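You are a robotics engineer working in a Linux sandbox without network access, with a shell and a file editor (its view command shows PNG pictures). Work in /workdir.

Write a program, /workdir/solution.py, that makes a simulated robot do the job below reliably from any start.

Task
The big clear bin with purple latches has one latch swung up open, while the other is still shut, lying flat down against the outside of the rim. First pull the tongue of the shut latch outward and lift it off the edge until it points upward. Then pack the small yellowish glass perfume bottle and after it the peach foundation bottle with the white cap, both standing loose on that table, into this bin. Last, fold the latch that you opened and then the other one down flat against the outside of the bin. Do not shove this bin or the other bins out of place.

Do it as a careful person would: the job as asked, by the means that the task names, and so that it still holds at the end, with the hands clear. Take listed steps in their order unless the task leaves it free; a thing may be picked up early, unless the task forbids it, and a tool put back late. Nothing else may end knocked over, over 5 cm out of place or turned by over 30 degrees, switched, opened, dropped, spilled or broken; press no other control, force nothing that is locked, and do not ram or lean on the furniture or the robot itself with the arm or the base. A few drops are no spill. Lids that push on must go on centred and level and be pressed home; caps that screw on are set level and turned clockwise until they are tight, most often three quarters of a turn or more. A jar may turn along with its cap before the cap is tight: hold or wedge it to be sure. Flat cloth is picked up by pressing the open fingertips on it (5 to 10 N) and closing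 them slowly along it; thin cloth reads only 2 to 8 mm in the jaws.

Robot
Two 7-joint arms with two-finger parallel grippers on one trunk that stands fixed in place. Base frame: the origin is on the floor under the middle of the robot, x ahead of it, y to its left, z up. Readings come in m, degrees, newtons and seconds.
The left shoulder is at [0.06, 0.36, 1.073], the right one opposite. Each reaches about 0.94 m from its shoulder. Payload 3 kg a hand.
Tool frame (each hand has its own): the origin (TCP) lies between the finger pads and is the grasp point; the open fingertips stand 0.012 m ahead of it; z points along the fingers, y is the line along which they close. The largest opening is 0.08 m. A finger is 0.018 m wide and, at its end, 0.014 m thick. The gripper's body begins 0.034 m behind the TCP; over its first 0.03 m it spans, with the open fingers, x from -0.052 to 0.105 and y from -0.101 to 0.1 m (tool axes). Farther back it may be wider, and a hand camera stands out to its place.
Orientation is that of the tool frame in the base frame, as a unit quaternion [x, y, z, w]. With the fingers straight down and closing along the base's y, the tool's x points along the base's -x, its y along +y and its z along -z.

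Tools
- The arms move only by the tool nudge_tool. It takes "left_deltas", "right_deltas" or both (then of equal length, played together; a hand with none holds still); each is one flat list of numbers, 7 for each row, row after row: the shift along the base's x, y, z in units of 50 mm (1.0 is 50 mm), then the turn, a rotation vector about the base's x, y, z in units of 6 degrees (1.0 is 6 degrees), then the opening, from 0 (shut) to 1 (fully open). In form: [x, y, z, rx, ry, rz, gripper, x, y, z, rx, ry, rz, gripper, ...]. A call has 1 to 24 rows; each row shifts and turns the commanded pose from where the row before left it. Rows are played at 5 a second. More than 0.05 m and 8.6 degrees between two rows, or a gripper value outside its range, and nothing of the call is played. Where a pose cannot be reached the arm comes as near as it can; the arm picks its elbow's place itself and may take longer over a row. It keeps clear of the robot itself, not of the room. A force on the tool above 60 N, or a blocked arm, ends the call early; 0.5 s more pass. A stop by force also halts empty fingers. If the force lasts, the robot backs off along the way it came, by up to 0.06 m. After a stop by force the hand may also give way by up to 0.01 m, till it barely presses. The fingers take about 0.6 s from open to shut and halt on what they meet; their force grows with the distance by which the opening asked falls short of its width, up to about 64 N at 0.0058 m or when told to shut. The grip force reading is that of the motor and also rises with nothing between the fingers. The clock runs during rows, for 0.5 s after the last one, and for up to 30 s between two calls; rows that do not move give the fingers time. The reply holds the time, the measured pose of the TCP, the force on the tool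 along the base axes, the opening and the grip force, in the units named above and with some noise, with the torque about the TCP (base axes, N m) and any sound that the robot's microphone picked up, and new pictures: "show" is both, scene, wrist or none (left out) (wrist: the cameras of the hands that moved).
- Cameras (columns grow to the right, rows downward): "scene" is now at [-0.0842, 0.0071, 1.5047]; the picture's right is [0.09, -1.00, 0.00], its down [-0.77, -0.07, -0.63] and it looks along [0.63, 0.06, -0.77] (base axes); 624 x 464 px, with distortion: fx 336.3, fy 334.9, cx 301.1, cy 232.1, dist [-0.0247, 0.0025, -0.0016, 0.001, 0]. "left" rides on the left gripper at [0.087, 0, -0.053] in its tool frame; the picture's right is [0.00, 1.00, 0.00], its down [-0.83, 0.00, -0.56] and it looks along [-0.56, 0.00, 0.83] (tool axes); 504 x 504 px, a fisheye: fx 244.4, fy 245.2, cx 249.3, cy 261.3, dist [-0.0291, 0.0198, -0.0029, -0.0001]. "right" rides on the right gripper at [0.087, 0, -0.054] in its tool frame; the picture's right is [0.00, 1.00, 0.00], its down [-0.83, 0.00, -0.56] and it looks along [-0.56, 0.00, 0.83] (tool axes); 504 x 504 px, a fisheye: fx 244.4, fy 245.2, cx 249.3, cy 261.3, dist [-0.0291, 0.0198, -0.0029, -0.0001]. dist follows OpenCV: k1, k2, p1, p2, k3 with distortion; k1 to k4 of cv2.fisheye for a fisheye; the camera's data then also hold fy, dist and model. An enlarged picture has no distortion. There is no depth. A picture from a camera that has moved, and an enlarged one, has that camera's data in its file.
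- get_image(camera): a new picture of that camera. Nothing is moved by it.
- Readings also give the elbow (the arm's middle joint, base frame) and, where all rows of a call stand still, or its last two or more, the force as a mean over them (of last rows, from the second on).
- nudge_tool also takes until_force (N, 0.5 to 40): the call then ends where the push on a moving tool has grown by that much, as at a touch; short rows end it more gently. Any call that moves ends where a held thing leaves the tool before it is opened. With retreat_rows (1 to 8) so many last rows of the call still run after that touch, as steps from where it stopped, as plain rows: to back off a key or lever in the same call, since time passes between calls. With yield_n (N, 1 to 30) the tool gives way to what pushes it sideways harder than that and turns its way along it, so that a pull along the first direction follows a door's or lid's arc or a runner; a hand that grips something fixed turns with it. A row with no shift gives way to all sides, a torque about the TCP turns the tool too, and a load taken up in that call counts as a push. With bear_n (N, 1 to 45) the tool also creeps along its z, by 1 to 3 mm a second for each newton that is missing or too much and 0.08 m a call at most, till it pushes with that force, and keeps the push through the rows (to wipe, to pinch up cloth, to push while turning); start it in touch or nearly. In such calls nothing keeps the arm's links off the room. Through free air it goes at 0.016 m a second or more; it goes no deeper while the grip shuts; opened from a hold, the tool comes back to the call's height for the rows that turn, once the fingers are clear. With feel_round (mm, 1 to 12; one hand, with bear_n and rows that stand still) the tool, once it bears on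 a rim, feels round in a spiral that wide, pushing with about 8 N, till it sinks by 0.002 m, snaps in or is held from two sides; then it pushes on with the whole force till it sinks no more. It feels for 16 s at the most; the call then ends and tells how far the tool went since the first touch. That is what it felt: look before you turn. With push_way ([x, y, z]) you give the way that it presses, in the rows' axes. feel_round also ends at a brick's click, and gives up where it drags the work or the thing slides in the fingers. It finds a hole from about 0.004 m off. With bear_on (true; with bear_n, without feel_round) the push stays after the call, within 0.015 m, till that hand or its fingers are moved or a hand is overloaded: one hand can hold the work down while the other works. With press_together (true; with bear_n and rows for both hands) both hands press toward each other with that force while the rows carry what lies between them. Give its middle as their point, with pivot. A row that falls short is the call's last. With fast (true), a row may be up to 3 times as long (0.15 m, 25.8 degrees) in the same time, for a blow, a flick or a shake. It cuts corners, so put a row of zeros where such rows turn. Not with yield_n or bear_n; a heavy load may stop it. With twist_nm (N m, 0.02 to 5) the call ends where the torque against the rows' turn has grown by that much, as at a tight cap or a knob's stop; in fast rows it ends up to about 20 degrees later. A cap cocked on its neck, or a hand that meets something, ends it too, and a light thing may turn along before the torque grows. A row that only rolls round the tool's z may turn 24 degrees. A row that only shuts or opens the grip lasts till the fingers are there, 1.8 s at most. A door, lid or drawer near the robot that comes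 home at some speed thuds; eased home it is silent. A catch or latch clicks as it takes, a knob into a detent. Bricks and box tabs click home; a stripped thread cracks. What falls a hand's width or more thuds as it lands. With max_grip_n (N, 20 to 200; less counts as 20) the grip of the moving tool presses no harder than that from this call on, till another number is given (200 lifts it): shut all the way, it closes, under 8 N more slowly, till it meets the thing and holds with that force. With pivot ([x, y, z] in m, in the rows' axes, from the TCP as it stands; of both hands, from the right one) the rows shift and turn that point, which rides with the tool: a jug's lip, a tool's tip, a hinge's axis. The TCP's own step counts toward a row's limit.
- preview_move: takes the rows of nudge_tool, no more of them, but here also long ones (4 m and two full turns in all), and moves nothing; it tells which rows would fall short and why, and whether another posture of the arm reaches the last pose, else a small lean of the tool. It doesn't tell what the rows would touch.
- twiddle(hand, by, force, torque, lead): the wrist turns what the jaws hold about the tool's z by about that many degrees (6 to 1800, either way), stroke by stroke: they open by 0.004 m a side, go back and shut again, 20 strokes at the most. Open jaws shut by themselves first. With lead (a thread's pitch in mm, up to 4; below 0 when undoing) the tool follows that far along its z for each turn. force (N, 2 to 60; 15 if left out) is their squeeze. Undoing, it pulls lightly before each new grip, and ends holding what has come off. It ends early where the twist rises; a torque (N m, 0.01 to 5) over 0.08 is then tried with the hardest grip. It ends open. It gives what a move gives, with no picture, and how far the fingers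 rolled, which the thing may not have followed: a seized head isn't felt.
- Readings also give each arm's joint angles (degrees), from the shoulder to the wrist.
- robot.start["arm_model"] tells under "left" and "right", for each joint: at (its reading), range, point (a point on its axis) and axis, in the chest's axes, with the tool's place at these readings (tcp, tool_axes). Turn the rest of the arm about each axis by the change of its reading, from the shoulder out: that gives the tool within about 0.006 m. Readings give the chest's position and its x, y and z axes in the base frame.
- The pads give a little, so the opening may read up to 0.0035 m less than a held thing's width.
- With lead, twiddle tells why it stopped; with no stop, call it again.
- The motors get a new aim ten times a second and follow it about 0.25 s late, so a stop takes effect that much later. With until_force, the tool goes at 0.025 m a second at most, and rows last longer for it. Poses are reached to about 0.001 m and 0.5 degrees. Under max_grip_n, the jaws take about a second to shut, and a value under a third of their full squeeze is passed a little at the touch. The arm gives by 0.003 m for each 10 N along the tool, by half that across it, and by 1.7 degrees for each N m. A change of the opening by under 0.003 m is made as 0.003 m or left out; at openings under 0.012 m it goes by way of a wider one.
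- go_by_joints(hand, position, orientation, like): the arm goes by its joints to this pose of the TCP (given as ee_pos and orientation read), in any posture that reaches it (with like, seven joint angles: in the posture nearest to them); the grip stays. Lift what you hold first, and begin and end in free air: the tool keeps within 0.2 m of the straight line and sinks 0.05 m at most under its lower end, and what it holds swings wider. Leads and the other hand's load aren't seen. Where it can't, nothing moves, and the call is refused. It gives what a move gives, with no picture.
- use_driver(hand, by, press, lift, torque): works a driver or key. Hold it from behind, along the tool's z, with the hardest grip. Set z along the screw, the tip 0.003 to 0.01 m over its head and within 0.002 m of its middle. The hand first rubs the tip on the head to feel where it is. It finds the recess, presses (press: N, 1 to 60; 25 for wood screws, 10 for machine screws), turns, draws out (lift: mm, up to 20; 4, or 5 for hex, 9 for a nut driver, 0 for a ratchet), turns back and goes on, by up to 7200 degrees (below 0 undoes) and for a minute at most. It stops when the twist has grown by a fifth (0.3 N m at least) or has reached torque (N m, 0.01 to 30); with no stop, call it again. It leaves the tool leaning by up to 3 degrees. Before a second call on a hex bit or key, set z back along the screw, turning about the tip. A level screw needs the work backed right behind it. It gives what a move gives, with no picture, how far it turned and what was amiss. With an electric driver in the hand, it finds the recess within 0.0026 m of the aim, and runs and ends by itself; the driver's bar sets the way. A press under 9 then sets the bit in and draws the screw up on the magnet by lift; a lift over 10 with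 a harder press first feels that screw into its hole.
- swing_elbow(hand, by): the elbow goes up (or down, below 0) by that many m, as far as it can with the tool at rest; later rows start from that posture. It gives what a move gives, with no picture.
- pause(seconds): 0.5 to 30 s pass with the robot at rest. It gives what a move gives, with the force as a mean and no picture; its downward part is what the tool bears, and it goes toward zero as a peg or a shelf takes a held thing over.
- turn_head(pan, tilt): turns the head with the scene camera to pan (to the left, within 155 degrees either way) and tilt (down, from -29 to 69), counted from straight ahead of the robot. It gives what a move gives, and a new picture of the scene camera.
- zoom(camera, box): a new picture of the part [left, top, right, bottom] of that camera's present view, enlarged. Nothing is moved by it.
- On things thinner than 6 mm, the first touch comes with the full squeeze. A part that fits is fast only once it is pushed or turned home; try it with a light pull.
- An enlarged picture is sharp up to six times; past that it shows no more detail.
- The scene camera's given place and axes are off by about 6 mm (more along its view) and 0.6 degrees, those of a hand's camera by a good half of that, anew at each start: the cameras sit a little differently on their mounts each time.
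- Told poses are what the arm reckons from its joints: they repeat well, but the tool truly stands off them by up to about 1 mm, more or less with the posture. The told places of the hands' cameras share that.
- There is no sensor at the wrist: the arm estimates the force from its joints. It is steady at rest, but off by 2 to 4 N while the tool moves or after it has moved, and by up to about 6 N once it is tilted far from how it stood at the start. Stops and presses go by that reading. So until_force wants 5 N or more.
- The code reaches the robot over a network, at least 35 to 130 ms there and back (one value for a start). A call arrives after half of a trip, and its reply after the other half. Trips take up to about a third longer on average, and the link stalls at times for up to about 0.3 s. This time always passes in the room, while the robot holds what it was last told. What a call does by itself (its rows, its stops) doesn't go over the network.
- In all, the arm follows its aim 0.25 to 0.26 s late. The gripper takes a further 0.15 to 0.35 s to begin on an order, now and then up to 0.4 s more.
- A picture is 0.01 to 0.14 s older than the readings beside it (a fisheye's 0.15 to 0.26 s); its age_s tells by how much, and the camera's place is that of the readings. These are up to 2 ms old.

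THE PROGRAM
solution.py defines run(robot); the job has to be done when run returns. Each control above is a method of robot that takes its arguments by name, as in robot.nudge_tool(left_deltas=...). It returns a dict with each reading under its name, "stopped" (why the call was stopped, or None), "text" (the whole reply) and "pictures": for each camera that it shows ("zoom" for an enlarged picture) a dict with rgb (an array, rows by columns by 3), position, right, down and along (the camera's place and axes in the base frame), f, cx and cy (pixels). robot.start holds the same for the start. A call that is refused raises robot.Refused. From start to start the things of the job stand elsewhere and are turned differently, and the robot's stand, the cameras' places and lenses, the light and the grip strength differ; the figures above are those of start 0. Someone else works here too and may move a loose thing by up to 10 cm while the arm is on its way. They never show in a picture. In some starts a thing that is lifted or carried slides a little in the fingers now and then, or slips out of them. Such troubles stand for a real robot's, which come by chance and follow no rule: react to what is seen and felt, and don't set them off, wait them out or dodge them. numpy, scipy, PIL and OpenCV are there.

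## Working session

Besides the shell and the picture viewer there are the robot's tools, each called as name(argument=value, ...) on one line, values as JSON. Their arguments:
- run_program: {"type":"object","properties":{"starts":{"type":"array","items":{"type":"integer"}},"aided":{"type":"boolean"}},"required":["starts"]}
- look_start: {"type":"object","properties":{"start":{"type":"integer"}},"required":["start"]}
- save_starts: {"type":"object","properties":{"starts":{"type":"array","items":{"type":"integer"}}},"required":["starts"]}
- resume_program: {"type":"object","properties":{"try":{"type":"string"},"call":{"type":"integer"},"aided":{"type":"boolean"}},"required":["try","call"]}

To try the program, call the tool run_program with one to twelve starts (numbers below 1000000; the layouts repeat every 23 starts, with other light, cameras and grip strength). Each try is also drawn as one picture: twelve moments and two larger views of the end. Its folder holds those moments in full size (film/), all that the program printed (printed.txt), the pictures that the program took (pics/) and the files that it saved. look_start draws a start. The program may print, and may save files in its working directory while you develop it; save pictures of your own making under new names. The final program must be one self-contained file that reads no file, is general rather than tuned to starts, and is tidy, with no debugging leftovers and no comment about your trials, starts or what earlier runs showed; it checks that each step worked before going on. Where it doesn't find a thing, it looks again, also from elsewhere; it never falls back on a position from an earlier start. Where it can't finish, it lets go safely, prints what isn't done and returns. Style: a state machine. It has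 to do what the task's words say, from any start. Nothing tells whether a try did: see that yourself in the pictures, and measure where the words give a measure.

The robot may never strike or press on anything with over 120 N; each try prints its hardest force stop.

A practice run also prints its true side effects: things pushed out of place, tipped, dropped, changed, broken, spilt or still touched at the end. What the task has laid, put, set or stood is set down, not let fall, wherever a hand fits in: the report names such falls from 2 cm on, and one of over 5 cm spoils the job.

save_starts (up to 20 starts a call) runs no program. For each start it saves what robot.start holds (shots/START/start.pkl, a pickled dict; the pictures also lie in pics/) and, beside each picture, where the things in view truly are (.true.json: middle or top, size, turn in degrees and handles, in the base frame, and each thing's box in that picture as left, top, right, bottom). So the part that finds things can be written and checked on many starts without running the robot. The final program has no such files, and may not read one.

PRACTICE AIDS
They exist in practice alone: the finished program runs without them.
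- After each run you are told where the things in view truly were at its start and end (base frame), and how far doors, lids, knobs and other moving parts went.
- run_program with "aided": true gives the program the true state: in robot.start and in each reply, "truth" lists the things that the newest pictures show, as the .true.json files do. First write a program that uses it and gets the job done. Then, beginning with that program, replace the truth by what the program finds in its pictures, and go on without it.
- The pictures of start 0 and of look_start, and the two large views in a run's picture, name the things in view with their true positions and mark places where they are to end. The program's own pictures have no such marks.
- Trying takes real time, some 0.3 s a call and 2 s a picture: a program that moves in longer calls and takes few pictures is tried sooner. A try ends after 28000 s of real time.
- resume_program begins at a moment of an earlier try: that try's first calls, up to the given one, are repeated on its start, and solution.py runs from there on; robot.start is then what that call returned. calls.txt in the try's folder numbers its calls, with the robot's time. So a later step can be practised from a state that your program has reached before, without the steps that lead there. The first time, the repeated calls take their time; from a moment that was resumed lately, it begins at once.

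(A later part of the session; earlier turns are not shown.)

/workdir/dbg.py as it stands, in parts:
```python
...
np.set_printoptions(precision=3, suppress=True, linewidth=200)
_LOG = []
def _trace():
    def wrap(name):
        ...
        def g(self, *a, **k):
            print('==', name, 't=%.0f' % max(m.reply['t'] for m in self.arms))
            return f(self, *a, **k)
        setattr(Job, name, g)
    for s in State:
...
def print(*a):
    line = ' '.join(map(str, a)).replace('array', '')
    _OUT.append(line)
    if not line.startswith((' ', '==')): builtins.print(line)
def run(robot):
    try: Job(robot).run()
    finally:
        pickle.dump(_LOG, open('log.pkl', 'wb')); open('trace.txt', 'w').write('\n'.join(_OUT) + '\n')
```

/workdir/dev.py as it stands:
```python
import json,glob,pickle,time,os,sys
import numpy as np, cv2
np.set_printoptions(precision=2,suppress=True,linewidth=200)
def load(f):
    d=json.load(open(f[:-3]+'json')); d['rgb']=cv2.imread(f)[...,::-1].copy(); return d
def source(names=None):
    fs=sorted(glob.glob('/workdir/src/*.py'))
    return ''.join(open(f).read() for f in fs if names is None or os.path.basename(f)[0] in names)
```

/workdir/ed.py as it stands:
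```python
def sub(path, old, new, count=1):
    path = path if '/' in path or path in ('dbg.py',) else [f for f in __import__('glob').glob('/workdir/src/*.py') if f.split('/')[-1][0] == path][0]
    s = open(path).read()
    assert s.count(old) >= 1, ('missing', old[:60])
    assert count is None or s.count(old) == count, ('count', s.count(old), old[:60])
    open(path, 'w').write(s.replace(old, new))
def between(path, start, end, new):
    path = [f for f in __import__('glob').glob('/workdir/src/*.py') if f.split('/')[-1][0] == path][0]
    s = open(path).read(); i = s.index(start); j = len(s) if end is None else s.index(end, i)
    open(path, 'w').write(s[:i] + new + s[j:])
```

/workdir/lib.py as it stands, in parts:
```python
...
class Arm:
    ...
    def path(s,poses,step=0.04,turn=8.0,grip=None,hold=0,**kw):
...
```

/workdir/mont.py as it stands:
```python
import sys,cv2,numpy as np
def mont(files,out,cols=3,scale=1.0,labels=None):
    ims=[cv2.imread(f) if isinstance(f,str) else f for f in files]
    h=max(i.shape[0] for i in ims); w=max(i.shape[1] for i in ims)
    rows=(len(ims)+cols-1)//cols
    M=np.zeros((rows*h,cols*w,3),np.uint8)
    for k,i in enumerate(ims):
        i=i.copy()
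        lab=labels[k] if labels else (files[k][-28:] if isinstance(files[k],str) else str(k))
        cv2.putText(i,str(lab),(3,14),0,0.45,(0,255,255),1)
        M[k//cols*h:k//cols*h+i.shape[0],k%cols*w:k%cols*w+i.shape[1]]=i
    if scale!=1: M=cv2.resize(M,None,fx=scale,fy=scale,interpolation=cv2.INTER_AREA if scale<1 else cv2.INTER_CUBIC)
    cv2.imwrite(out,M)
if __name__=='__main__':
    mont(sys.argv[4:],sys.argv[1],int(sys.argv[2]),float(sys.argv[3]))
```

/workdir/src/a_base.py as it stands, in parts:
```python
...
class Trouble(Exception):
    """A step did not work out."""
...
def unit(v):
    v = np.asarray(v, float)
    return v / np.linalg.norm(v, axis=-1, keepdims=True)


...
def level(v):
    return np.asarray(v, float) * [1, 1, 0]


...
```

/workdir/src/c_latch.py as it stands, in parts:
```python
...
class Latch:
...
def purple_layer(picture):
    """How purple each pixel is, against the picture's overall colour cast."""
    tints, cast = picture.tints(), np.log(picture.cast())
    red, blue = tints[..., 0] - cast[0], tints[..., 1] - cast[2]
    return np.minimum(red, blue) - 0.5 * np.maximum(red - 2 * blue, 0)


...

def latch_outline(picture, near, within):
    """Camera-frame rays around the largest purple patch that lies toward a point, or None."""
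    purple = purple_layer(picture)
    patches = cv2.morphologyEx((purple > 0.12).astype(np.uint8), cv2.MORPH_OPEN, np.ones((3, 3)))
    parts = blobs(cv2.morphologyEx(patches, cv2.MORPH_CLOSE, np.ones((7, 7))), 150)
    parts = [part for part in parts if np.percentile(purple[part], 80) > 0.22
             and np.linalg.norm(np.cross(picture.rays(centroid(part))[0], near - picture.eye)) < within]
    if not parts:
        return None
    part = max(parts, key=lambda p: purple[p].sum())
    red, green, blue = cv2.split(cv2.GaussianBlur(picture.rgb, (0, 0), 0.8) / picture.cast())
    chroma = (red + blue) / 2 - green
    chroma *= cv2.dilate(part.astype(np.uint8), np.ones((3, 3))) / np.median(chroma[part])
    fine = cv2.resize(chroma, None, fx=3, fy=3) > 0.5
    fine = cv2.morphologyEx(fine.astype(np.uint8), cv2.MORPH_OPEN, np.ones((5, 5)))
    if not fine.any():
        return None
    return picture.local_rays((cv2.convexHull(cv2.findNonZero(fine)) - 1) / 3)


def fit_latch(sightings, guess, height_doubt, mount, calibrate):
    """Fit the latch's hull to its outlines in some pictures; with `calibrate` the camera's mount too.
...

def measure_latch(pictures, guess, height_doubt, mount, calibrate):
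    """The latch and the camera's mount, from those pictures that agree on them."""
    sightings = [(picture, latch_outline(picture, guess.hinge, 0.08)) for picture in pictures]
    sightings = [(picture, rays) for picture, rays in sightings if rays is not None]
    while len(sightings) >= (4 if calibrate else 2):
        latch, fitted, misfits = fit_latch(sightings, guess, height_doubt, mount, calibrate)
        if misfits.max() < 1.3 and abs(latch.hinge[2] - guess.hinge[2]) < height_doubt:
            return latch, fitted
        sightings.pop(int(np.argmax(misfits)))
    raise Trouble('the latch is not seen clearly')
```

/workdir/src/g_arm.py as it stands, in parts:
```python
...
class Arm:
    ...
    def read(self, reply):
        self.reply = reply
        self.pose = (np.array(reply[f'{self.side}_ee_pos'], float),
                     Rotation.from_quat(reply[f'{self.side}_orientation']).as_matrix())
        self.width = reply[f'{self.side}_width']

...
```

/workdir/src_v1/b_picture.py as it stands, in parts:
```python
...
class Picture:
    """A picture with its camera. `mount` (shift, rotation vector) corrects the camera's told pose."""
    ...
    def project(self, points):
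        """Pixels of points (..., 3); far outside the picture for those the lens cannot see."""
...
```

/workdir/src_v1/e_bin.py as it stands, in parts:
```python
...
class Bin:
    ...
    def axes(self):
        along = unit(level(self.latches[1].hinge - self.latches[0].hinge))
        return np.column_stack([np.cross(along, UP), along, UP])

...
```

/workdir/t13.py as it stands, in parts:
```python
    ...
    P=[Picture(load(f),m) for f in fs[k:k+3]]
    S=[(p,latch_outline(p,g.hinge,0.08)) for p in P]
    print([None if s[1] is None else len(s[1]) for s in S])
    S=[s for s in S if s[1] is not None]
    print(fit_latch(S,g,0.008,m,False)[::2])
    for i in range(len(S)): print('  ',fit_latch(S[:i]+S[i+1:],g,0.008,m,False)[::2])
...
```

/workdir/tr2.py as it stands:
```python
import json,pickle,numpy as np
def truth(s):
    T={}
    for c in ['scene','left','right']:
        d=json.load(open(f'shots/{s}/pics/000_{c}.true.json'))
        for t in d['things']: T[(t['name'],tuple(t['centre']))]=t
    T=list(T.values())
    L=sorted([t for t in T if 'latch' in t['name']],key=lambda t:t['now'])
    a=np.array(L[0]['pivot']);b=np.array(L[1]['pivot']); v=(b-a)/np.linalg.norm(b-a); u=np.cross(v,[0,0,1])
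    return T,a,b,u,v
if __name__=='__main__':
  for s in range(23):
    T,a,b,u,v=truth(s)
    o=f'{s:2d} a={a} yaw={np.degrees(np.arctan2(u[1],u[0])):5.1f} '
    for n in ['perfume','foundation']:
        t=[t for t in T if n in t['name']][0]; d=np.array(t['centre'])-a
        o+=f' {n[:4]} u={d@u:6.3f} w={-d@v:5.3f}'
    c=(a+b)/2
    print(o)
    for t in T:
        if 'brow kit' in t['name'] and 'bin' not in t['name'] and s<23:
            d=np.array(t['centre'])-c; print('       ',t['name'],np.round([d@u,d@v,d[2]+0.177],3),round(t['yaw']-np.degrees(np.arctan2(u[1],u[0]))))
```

View /workdir/v/a.png

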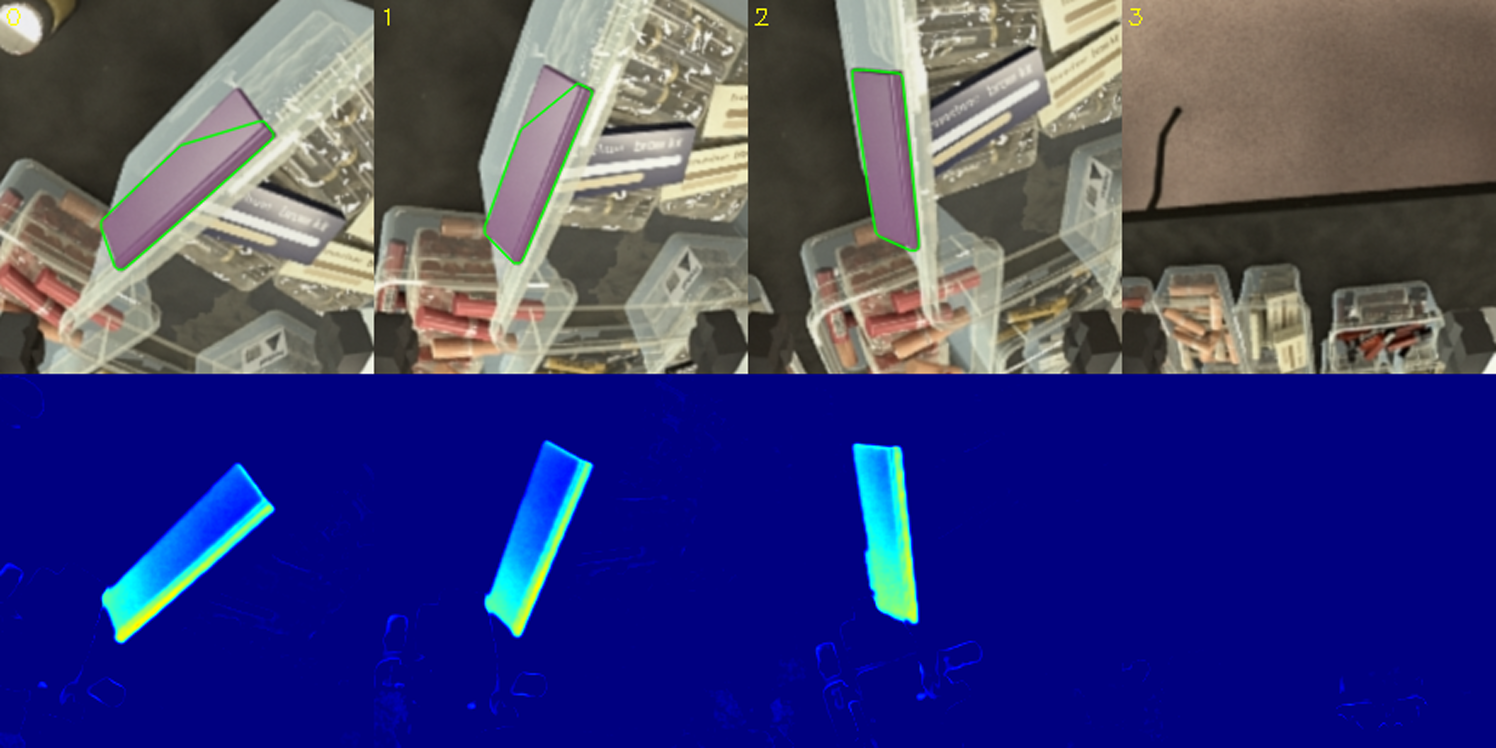

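```bash
cd /workdir && ls runs/023_start13/pics | head -12; ls runs/023_start13; head -12 runs/023_start13/calls.txt | cut -c1-200; du -sh runs; df -h . | tail -1
```

```text
000_left.json
000_left.png
000_right.json
000_right.png
000_scene.json
000_scene.png
006_left.json
006_left.png
011_left.json
011_left.png
015_left.json
015_left.png
calls.txt
film
film.png
log.pkl
pics
printed.txt
solution.py
trace.txt
1 4.3 s nudge_tool
2 4.4 s preview_move
3 5.2 s nudge_tool
4 7.9 s nudge_tool
5 8.0 s get_image
6 8.0 s preview_move
7 9.4 s nudge_tool
8 10.5 s nudge_tool
9 10.6 s get_image
10 10.7 s preview_move
11 12.2 s nudge_tool
12 13.4 s nudge_tool
621M	runs
/dev/vda        252G  2.1G   80G   3% /
```

```bash
cd /workdir && cat > t_lat.py <<'E'
from dev import *
import re
src=source('abc')
def groups(run):
    fs=[f for f in sorted(glob.glob(run+'/pics/*.png')) if not os.path.basename(f).startswith('000') and 'scene' not in f]
    G=[];last=(-9,'')
    for f in fs:
        n,side=os.path.basename(f)[:-4].split('_'); n=int(n)
        if side==last[1] and n-last[0]<=5 and len(G[-1][1])<(6 if sum(g[0]==side for g in G)==1 else 3): G[-1][1].append(f)
        else: G.append((side,[f]))
        last=(n,side)
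    return [g for g in G if len(g[1])>=3]
def test(ns):
    out=[]
    for run in sorted(glob.glob('runs/023_*')+glob.glob('runs/015_start[357]')):
        H=[np.array(list(map(float,m.split()))) for m in re.findall(r'latch 6 \[(.*?)\]',open(run+'/trace.txt').read())][:2]
        if len(H)<2: H=[np.array(list(map(float,m.split()))) for m in re.findall(r'latch \d \[(.*?)\]',open(run+'/trace.txt').read())][:2]
        M={}
        for side,fs in groups(run):
            cal=side not in M; m=M.get(side,np.zeros(6))
            P=[ns['Picture'](load(f),m) for f in fs]
            i=np.argmin([np.linalg.norm(P[1].eye-h) for h in H]); g=ns['Latch'](H[i],ns['unit'](ns['level'](H[i]-H[1-i])),0)
            S=[(p,ns['latch_outline'](p,g.hinge,0.08)) for p in P]; S=[s for s in S if s[1] is not None]
            L,m,mis=ns['fit_latch'](S,g,0.008,m,cal); M[side]=m
            out.append((run[5:],os.path.basename(fs[0]),len(S),round(L.angle,1),mis.max().round(2)))
    return out
a={};exec(src,a);A=test(a)
b={};exec(src.replace('(purple > 0.12)','(purple > 0.06)').replace('purple[part], 80) > 0.22','purple[part], 90) > 0.2'),b);B=test(b)
for x,y in zip(A,B):
    if x[2]!=y[2] or max(x[4],y[4])>0.7 or abs(x[3]-y[3])>1.5: print(x,y[2:])
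print(len(A),np.mean([x[4] for x in A]),np.mean([x[4] for x in B]))
E
python t_lat.py
```

```text
Traceback (most recent call last):
  File "/workdir/t_lat.py", line 27, in <module>
    a={};exec(src,a);A=test(a)
                       ~~~~^^^
  File "/workdir/t_lat.py", line 16, in test
    H=[np.array(list(map(float,m.split()))) for m in re.findall(r'latch 6 \[(.*?)\]',open(run+'/trace.txt').read())][:2]
                                                                                     ~~~~^^^^^^^^^^^^^^^^^^
FileNotFoundError: [Errno 2] No such file or directory: 'runs/015_start3/trace.txt'
```

```bash
cd /workdir && sed -i "s/+glob.glob('runs\/015_start\[357\]')//" t_lat.py && python t_lat.py
```

```text
('023_start13', '086_right.png', 3, np.float64(32.3), np.float64(3.15)) (3, np.float64(32.3), np.float64(0.45))
('023_start2', '006_right.png', 6, np.float64(181.7), np.float64(8.63)) (6, np.float64(181.6), np.float64(8.62))
('023_start2', '034_right.png', 3, np.float64(0.1), np.float64(0.88)) (3, np.float64(-0.3), np.float64(0.78))
('023_start2', '065_right.png', 2, np.float64(28.2), np.float64(1.2)) (3, np.float64(28.6), np.float64(1.25))
('023_start2', '086_right.png', 3, np.float64(179.8), np.float64(1.19)) (3, np.float64(179.9), np.float64(1.2))
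('023_start2', '099_right.png', 3, np.float64(179.9), np.float64(1.0)) (3, np.float64(180.1), np.float64(1.0))
('023_start2', '123_right.png', 3, np.float64(0.4), np.float64(0.93)) (3, np.float64(0.3), np.float64(0.83))
('023_start4', '107_right.png', 3, np.float64(181.1), np.float64(0.83)) (3, np.float64(180.8), np.float64(1.11))
('023_start6', '036_right.png', 6, np.float64(0.6), np.float64(0.45)) (6, np.float64(-0.2), np.float64(8.37))
('023_start6', '107_right.png', 3, np.float64(180.6), np.float64(0.47)) (3, np.float64(179.3), np.float64(6.79))
73 0.60986301369863 0.7690410958904109
```

```bash
cd /workdir && cat > t_lat2.py <<'E'
from dev import *
from mont import mont
import re
src=source('abc')
exec(src.replace('(purple > 0.12)','(purple > 0.06)').replace('purple[part], 80) > 0.22','purple[part], 90) > 0.2'))
ims=[]
for run,first,n,hi in [('023_start2','006',6,0),('023_start6','036',6,1),('023_start6','107',3,1),('023_start4','107',3,1)]:
    H=[np.array(list(map(float,m.split()))) for m in re.findall(r'latch \d \[(.*?)\]',open('runs/'+run+'/trace.txt').read())][:2]
    fs=[f for f in sorted(glob.glob(f'runs/{run}/pics/*right.png')) if os.path.basename(f)[:3]>=first][:n]
    g=Latch(H[hi],unit(level(H[hi]-H[1-hi])),0)
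    P=[Picture(load(f)) for f in fs]; S=[(p,latch_outline(p,g.hinge,0.08)) for p in P]
    mis=fit_latch(S,g,0.008,np.zeros(6),True)[2]; k=np.argmax(mis); print(mis)
    p,r=S[k]; im=cv2.imread(fs[k]); pl=purple_layer(p)
    px=p.project(p.eye+r@p.axes.T); cv2.polylines(im,[(px*8).astype(np.int32)],True,(0,255,0),1,cv2.LINE_AA,3)
    ims.append(np.vstack([im[140:360,150:370],cv2.applyColorMap(np.clip(pl*500,0,255).astype(np.uint8),cv2.COLORMAP_JET)[140:360,150:370]]))
mont(ims,'v/a.png',4,1.7)
E
python t_lat2.py
```

```text
[0.61 0.45 0.86 0.52 0.52 8.62]
[0.26 0.34 0.31 0.56 0.59 8.37]
[0.41 0.78 6.62]
[0.99 0.6  0.64]
```

View /workdir/v/a.png

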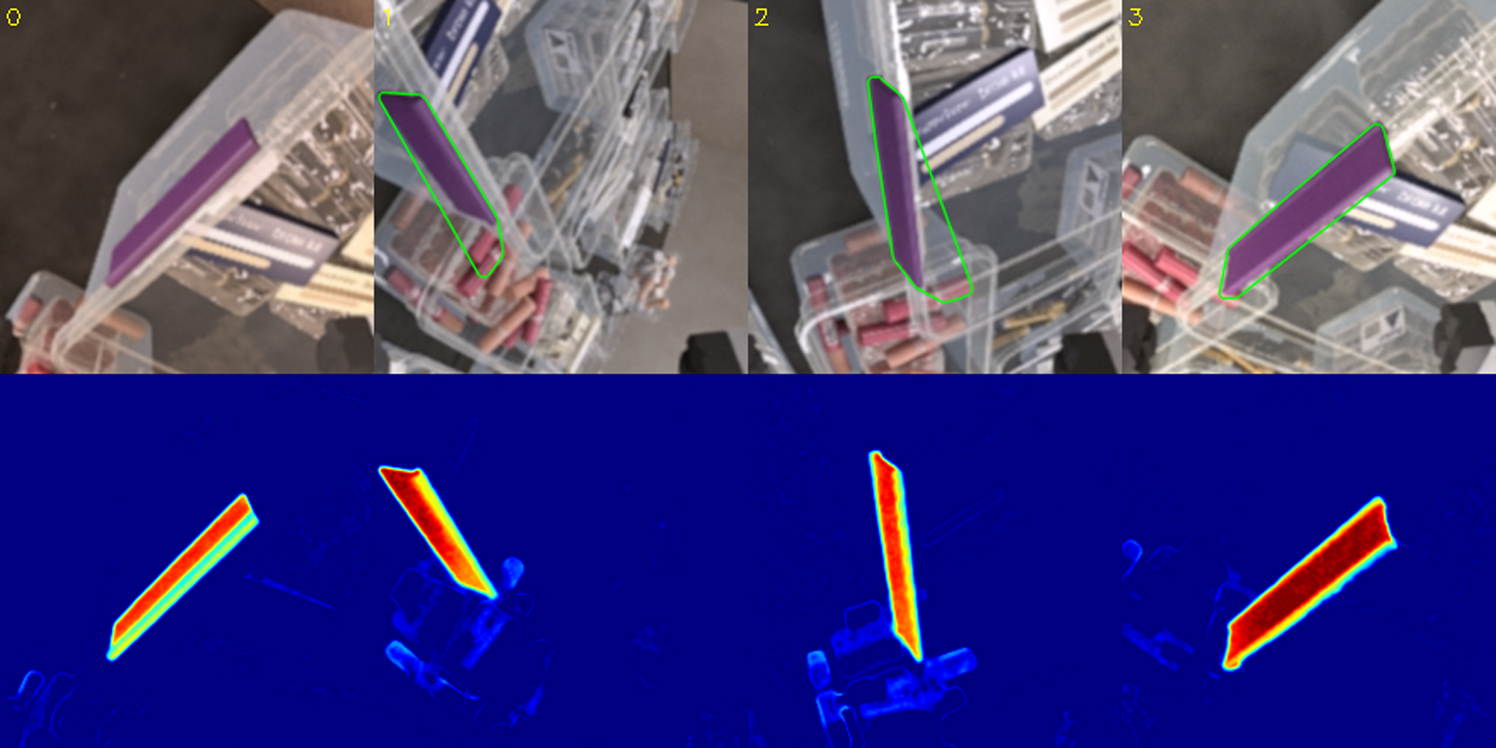

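```bash
cd /workdir && python - <<'E'
from ed import *
sub('c','def latch_outline(picture, near, within):','def latch_outline(picture, near, least_purple):')
sub('c','(purple > 0.12).astype','(purple > least_purple).astype')
sub('c','np.percentile(purple[part], 80) > 0.22','np.percentile(purple[part], 90) > 0.2')
sub('c','near - picture.eye)) < within]','near - picture.eye)) < 0.08]')
between('c','def measure_latch',None,'''def measure_latch(pictures, guess, height_doubt, mount, calibrate):
    """The latch and the camera's mount, from those pictures that agree on them.

    Glare pales the latch and pink things lie behind it, so more than one limit of purple is tried.
    """
    for least_purple in (0.12, 0.06, 0.18):
        sightings = [(picture, latch_outline(picture, guess.hinge, least_purple)) for picture in pictures]
        sightings = [(picture, rays) for picture, rays in sightings if rays is not None]
        while len(sightings) >= (4 if calibrate else 2):
            latch, fitted, misfits = fit_latch(sightings, guess, height_doubt, mount, calibrate)
            if misfits.max() < 1.3 and abs(latch.hinge[2] - guess.hinge[2]) < height_doubt:
                return latch, fitted
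            sightings.pop(int(np.argmax(misfits)))
    raise Trouble('the latch is not seen clearly')
''')
E
python d_log.py 014_start0; cat runs/014_start0/printed.txt | cut -c1-160 | head -70; python - <<'E'
import json
for s in [0]:
    for t in json.load(open(f'/workdir/shots/{s}/pics/000_scene.true.json')): print({k:v for k,v in t.items() if k!='box'})
E
```

```text
0 perfume bottle 3 True 0.52
1 foundation bottle 3 True 0.63
2 perfume bottle 3 True 0.5
3 foundation bottle 3 True 0.63
4 perfume bottle 3 True 0.57
5 perfume bottle 1 True 0.66
6 perfume bottle 1 True 0.76
7 perfume bottle 3 False 0.53
8 foundation bottle 3 True 0.65
9 foundation bottle 3 True 0.82
10 foundation bottle 1 True 0.78
11 foundation bottle 1 True 0.82
12 foundation bottle 3 True 0.62
13 foundation bottle 3 True 0.8
14 foundation bottle 1 True 0.78
15 foundation bottle 1 True 0.82
16 foundation bottle 3 True 0.63
17 foundation bottle 3 True 0.81
18 foundation bottle 1 True 0.8
19 foundation bottle 1 True 0.82
20 foundation bottle 3 True 0.62
21 foundation bottle 3 True 0.79
22 foundation bottle 1 True 0.79
23 foundation bottle 1 True 0.82
24 foundation bottle 3 True 0.64
25 foundation bottle 3 True 0.79
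26 foundation bottle 1 True 0.79
27 foundation bottle 1 True 0.84
SET_ASIDE: there is no free place for the foundation bottle
SET_ASIDE: there is no free place for the foundation bottle
SET_ASIDE: there is no free place for the foundation bottle
SET_ASIDE: there is no free place for the foundation bottle
SET_ASIDE: there is no free place for the foundation bottle
Not done: pack the foundation bottle; fold the latch that was shut; fold the other latch.Traceback (most recent call last):
  File "<stdin>", line 3, in <module>
AttributeError: 'str' object has no attribute 'items'
```

```bash
cd /workdir && python - <<'E'
import json
d=json.load(open('shots/0/pics/000_scene.true.json')); print(type(d), list(d)[:5])
for t in d['things'] if 'things' in d else d[list(d)[0]]: print(str({k:v for k,v in t.items() if k!='box'})[:230])
E
cat t_reach.py | head -40
```

```text
<class 'dict'> ['time_s', 'things']
{'name': 'purple bin latch', 'centre': [0.701, -0.128, 0.904], 'handles': [[0.701, -0.128, 0.893]], 'moves': 'turns', 'axis': [-1.0, 0.03, 0.0], 'pivot': [0.701, -0.128, 0.913], 'now': 0.0, 'shut_open': [0.0, 180.0]}
{'name': 'slim perfume bottle', 'centre': [0.707, -0.337, 0.781], 'size': [0.037, 0.037, 0.09], 'yaw': 60.0, 'tilt': 0, 'foot_top_z': [0.736, 0.826]}
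{'name': 'brow kit bin', 'centre': [0.706, 0.06, 0.826], 'size': [0.257, 0.37, 0.18], 'yaw': -1.0, 'tilt': 0, 'foot_top_z': [0.736, 0.916]}
{'name': 'peach foundation bottle', 'centre': [0.605, -0.243, 0.795], 'size': [0.035, 0.035, 0.118], 'yaw': 77.0, 'tilt': 0, 'foot_top_z': [0.736, 0.854]}
{'name': 'purple bin latch', 'centre': [0.711, 0.248, 0.921], 'handles': [[0.711, 0.248, 0.933]], 'moves': 'turns', 'axis': [1.0, -0.03, 0.0], 'pivot': [0.711, 0.248, 0.913], 'now': 180.0, 'shut_open': [0.0, 180.0]}
{'name': 'cream brow kit', 'centre': [0.668, 0.126, 0.782], 'size': [0.135, 0.052, 0.012], 'yaw': 106.0, 'tilt': 0, 'foot_top_z': [0.776, 0.788]}
{'name': 'mascara bag', 'centre': [0.654, 0.144, 0.758], 'size': [0.124, 0.096, 0.036], 'yaw': 89.0, 'tilt': 0, 'foot_top_z': [0.74, 0.776]}
{'name': 'cream brow kit', 'centre': [0.738, 0.114, 0.782], 'size': [0.135, 0.052, 0.012], 'yaw': 110.0, 'tilt': 0, 'foot_top_z': [0.776, 0.788]}
{'name': 'mascara bag', 'centre': [0.651, -0.022, 0.794], 'size': [0.124, 0.096, 0.036], 'yaw': 85.0, 'tilt': 0, 'foot_top_z': [0.776, 0.812]}
{'name': 'mascara bag', 'centre': [0.763, 0.142, 0.758], 'size': [0.124, 0.096, 0.036], 'yaw': 89.0, 'tilt': 0, 'foot_top_z': [0.74, 0.776]}
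from dev import *
from tr2 import truth
exec(source('abcg'))
class R: pass
for s in range(23):
    r=R(); r.start=pickle.load(open(f'shots/{s}/start.pkl','rb'))
    A={k:Arm(r,k) for k in ['left','right']}
    T,a,b,u,v=truth(s)
    La,Lb=Latch(a,-v,0),Latch(b,v,180)
    o=f'{s:2d} '
    for n,L in [('a',La),('b',Lb)]:
        for k in A:
            o+=f' {n}{k[0]} '+' '.join('%4.0f'%(1000*A[k].spare_reach((L.at(0.0,h),L.hand(d)))) for d,h in [(90,-0.014),(70,0),(20,-0.01)])+' |'
    for n,h in [('perfume',0.079),('foundation',0.103)]:
        c=np.array([t for t in T if n in t['name']][0]['centre']); c[2]=a[2]-0.177+h
        o+=f' {n[:4]} '+' '.join('%4.0f'%(1000*A[k].spare_reach((c,hand_down(u)))) for k in A)
    c=(a+b)/2+0.031*u+0.054*v+(0.131-0.177)*UP
    o+=' put '+' '.join('%4.0f'%(1000*A[k].spare_reach((c,hand_down(u)))) for k in A)
    print(o)
```

View /workdir/shots/0/pics/000_scene.png

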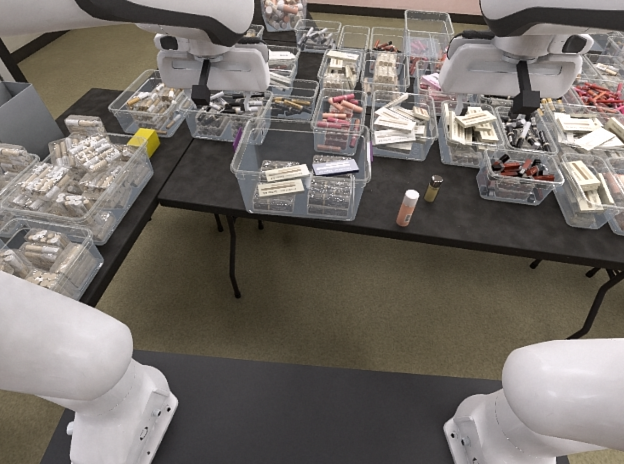

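```bash
cd /workdir && python - <<'E'
from ed import *
sub('dbg.py',"""            return f(self, *a, **k)
""","""            if name in ('pick', 'set_aside', 'stow'):
                _STATES.append((name, [(l.hinge, l.out, l.angle) for l in self.bin.latches], self.table.around, self.table.bare.copy(), self.cartons,
                                {k.name: (b.base, b.axis) for k, b in self.loose.items()}, {k.name: (b.base, b.axis) for k, b in self.packed.items()}))
            return f(self, *a, **k)
""")
sub('dbg.py',"_LOG = []\n","_LOG = []; _STATES = []\n")
sub('dbg.py',"pickle.dump(_LOG, open('log.pkl', 'wb'));","pickle.dump(({k: v if k != 'pictures' else {c: {'position': p['position']} for c, p in v.items()} for k, v in robot.start.items()}, _STATES), open('states.pkl', 'wb')); pickle.dump(_LOG, open('log.pkl', 'wb'));")
E
cat src/*.py dbg.py > solution.py; python -c "import solution"
```

```text
(no output)
```

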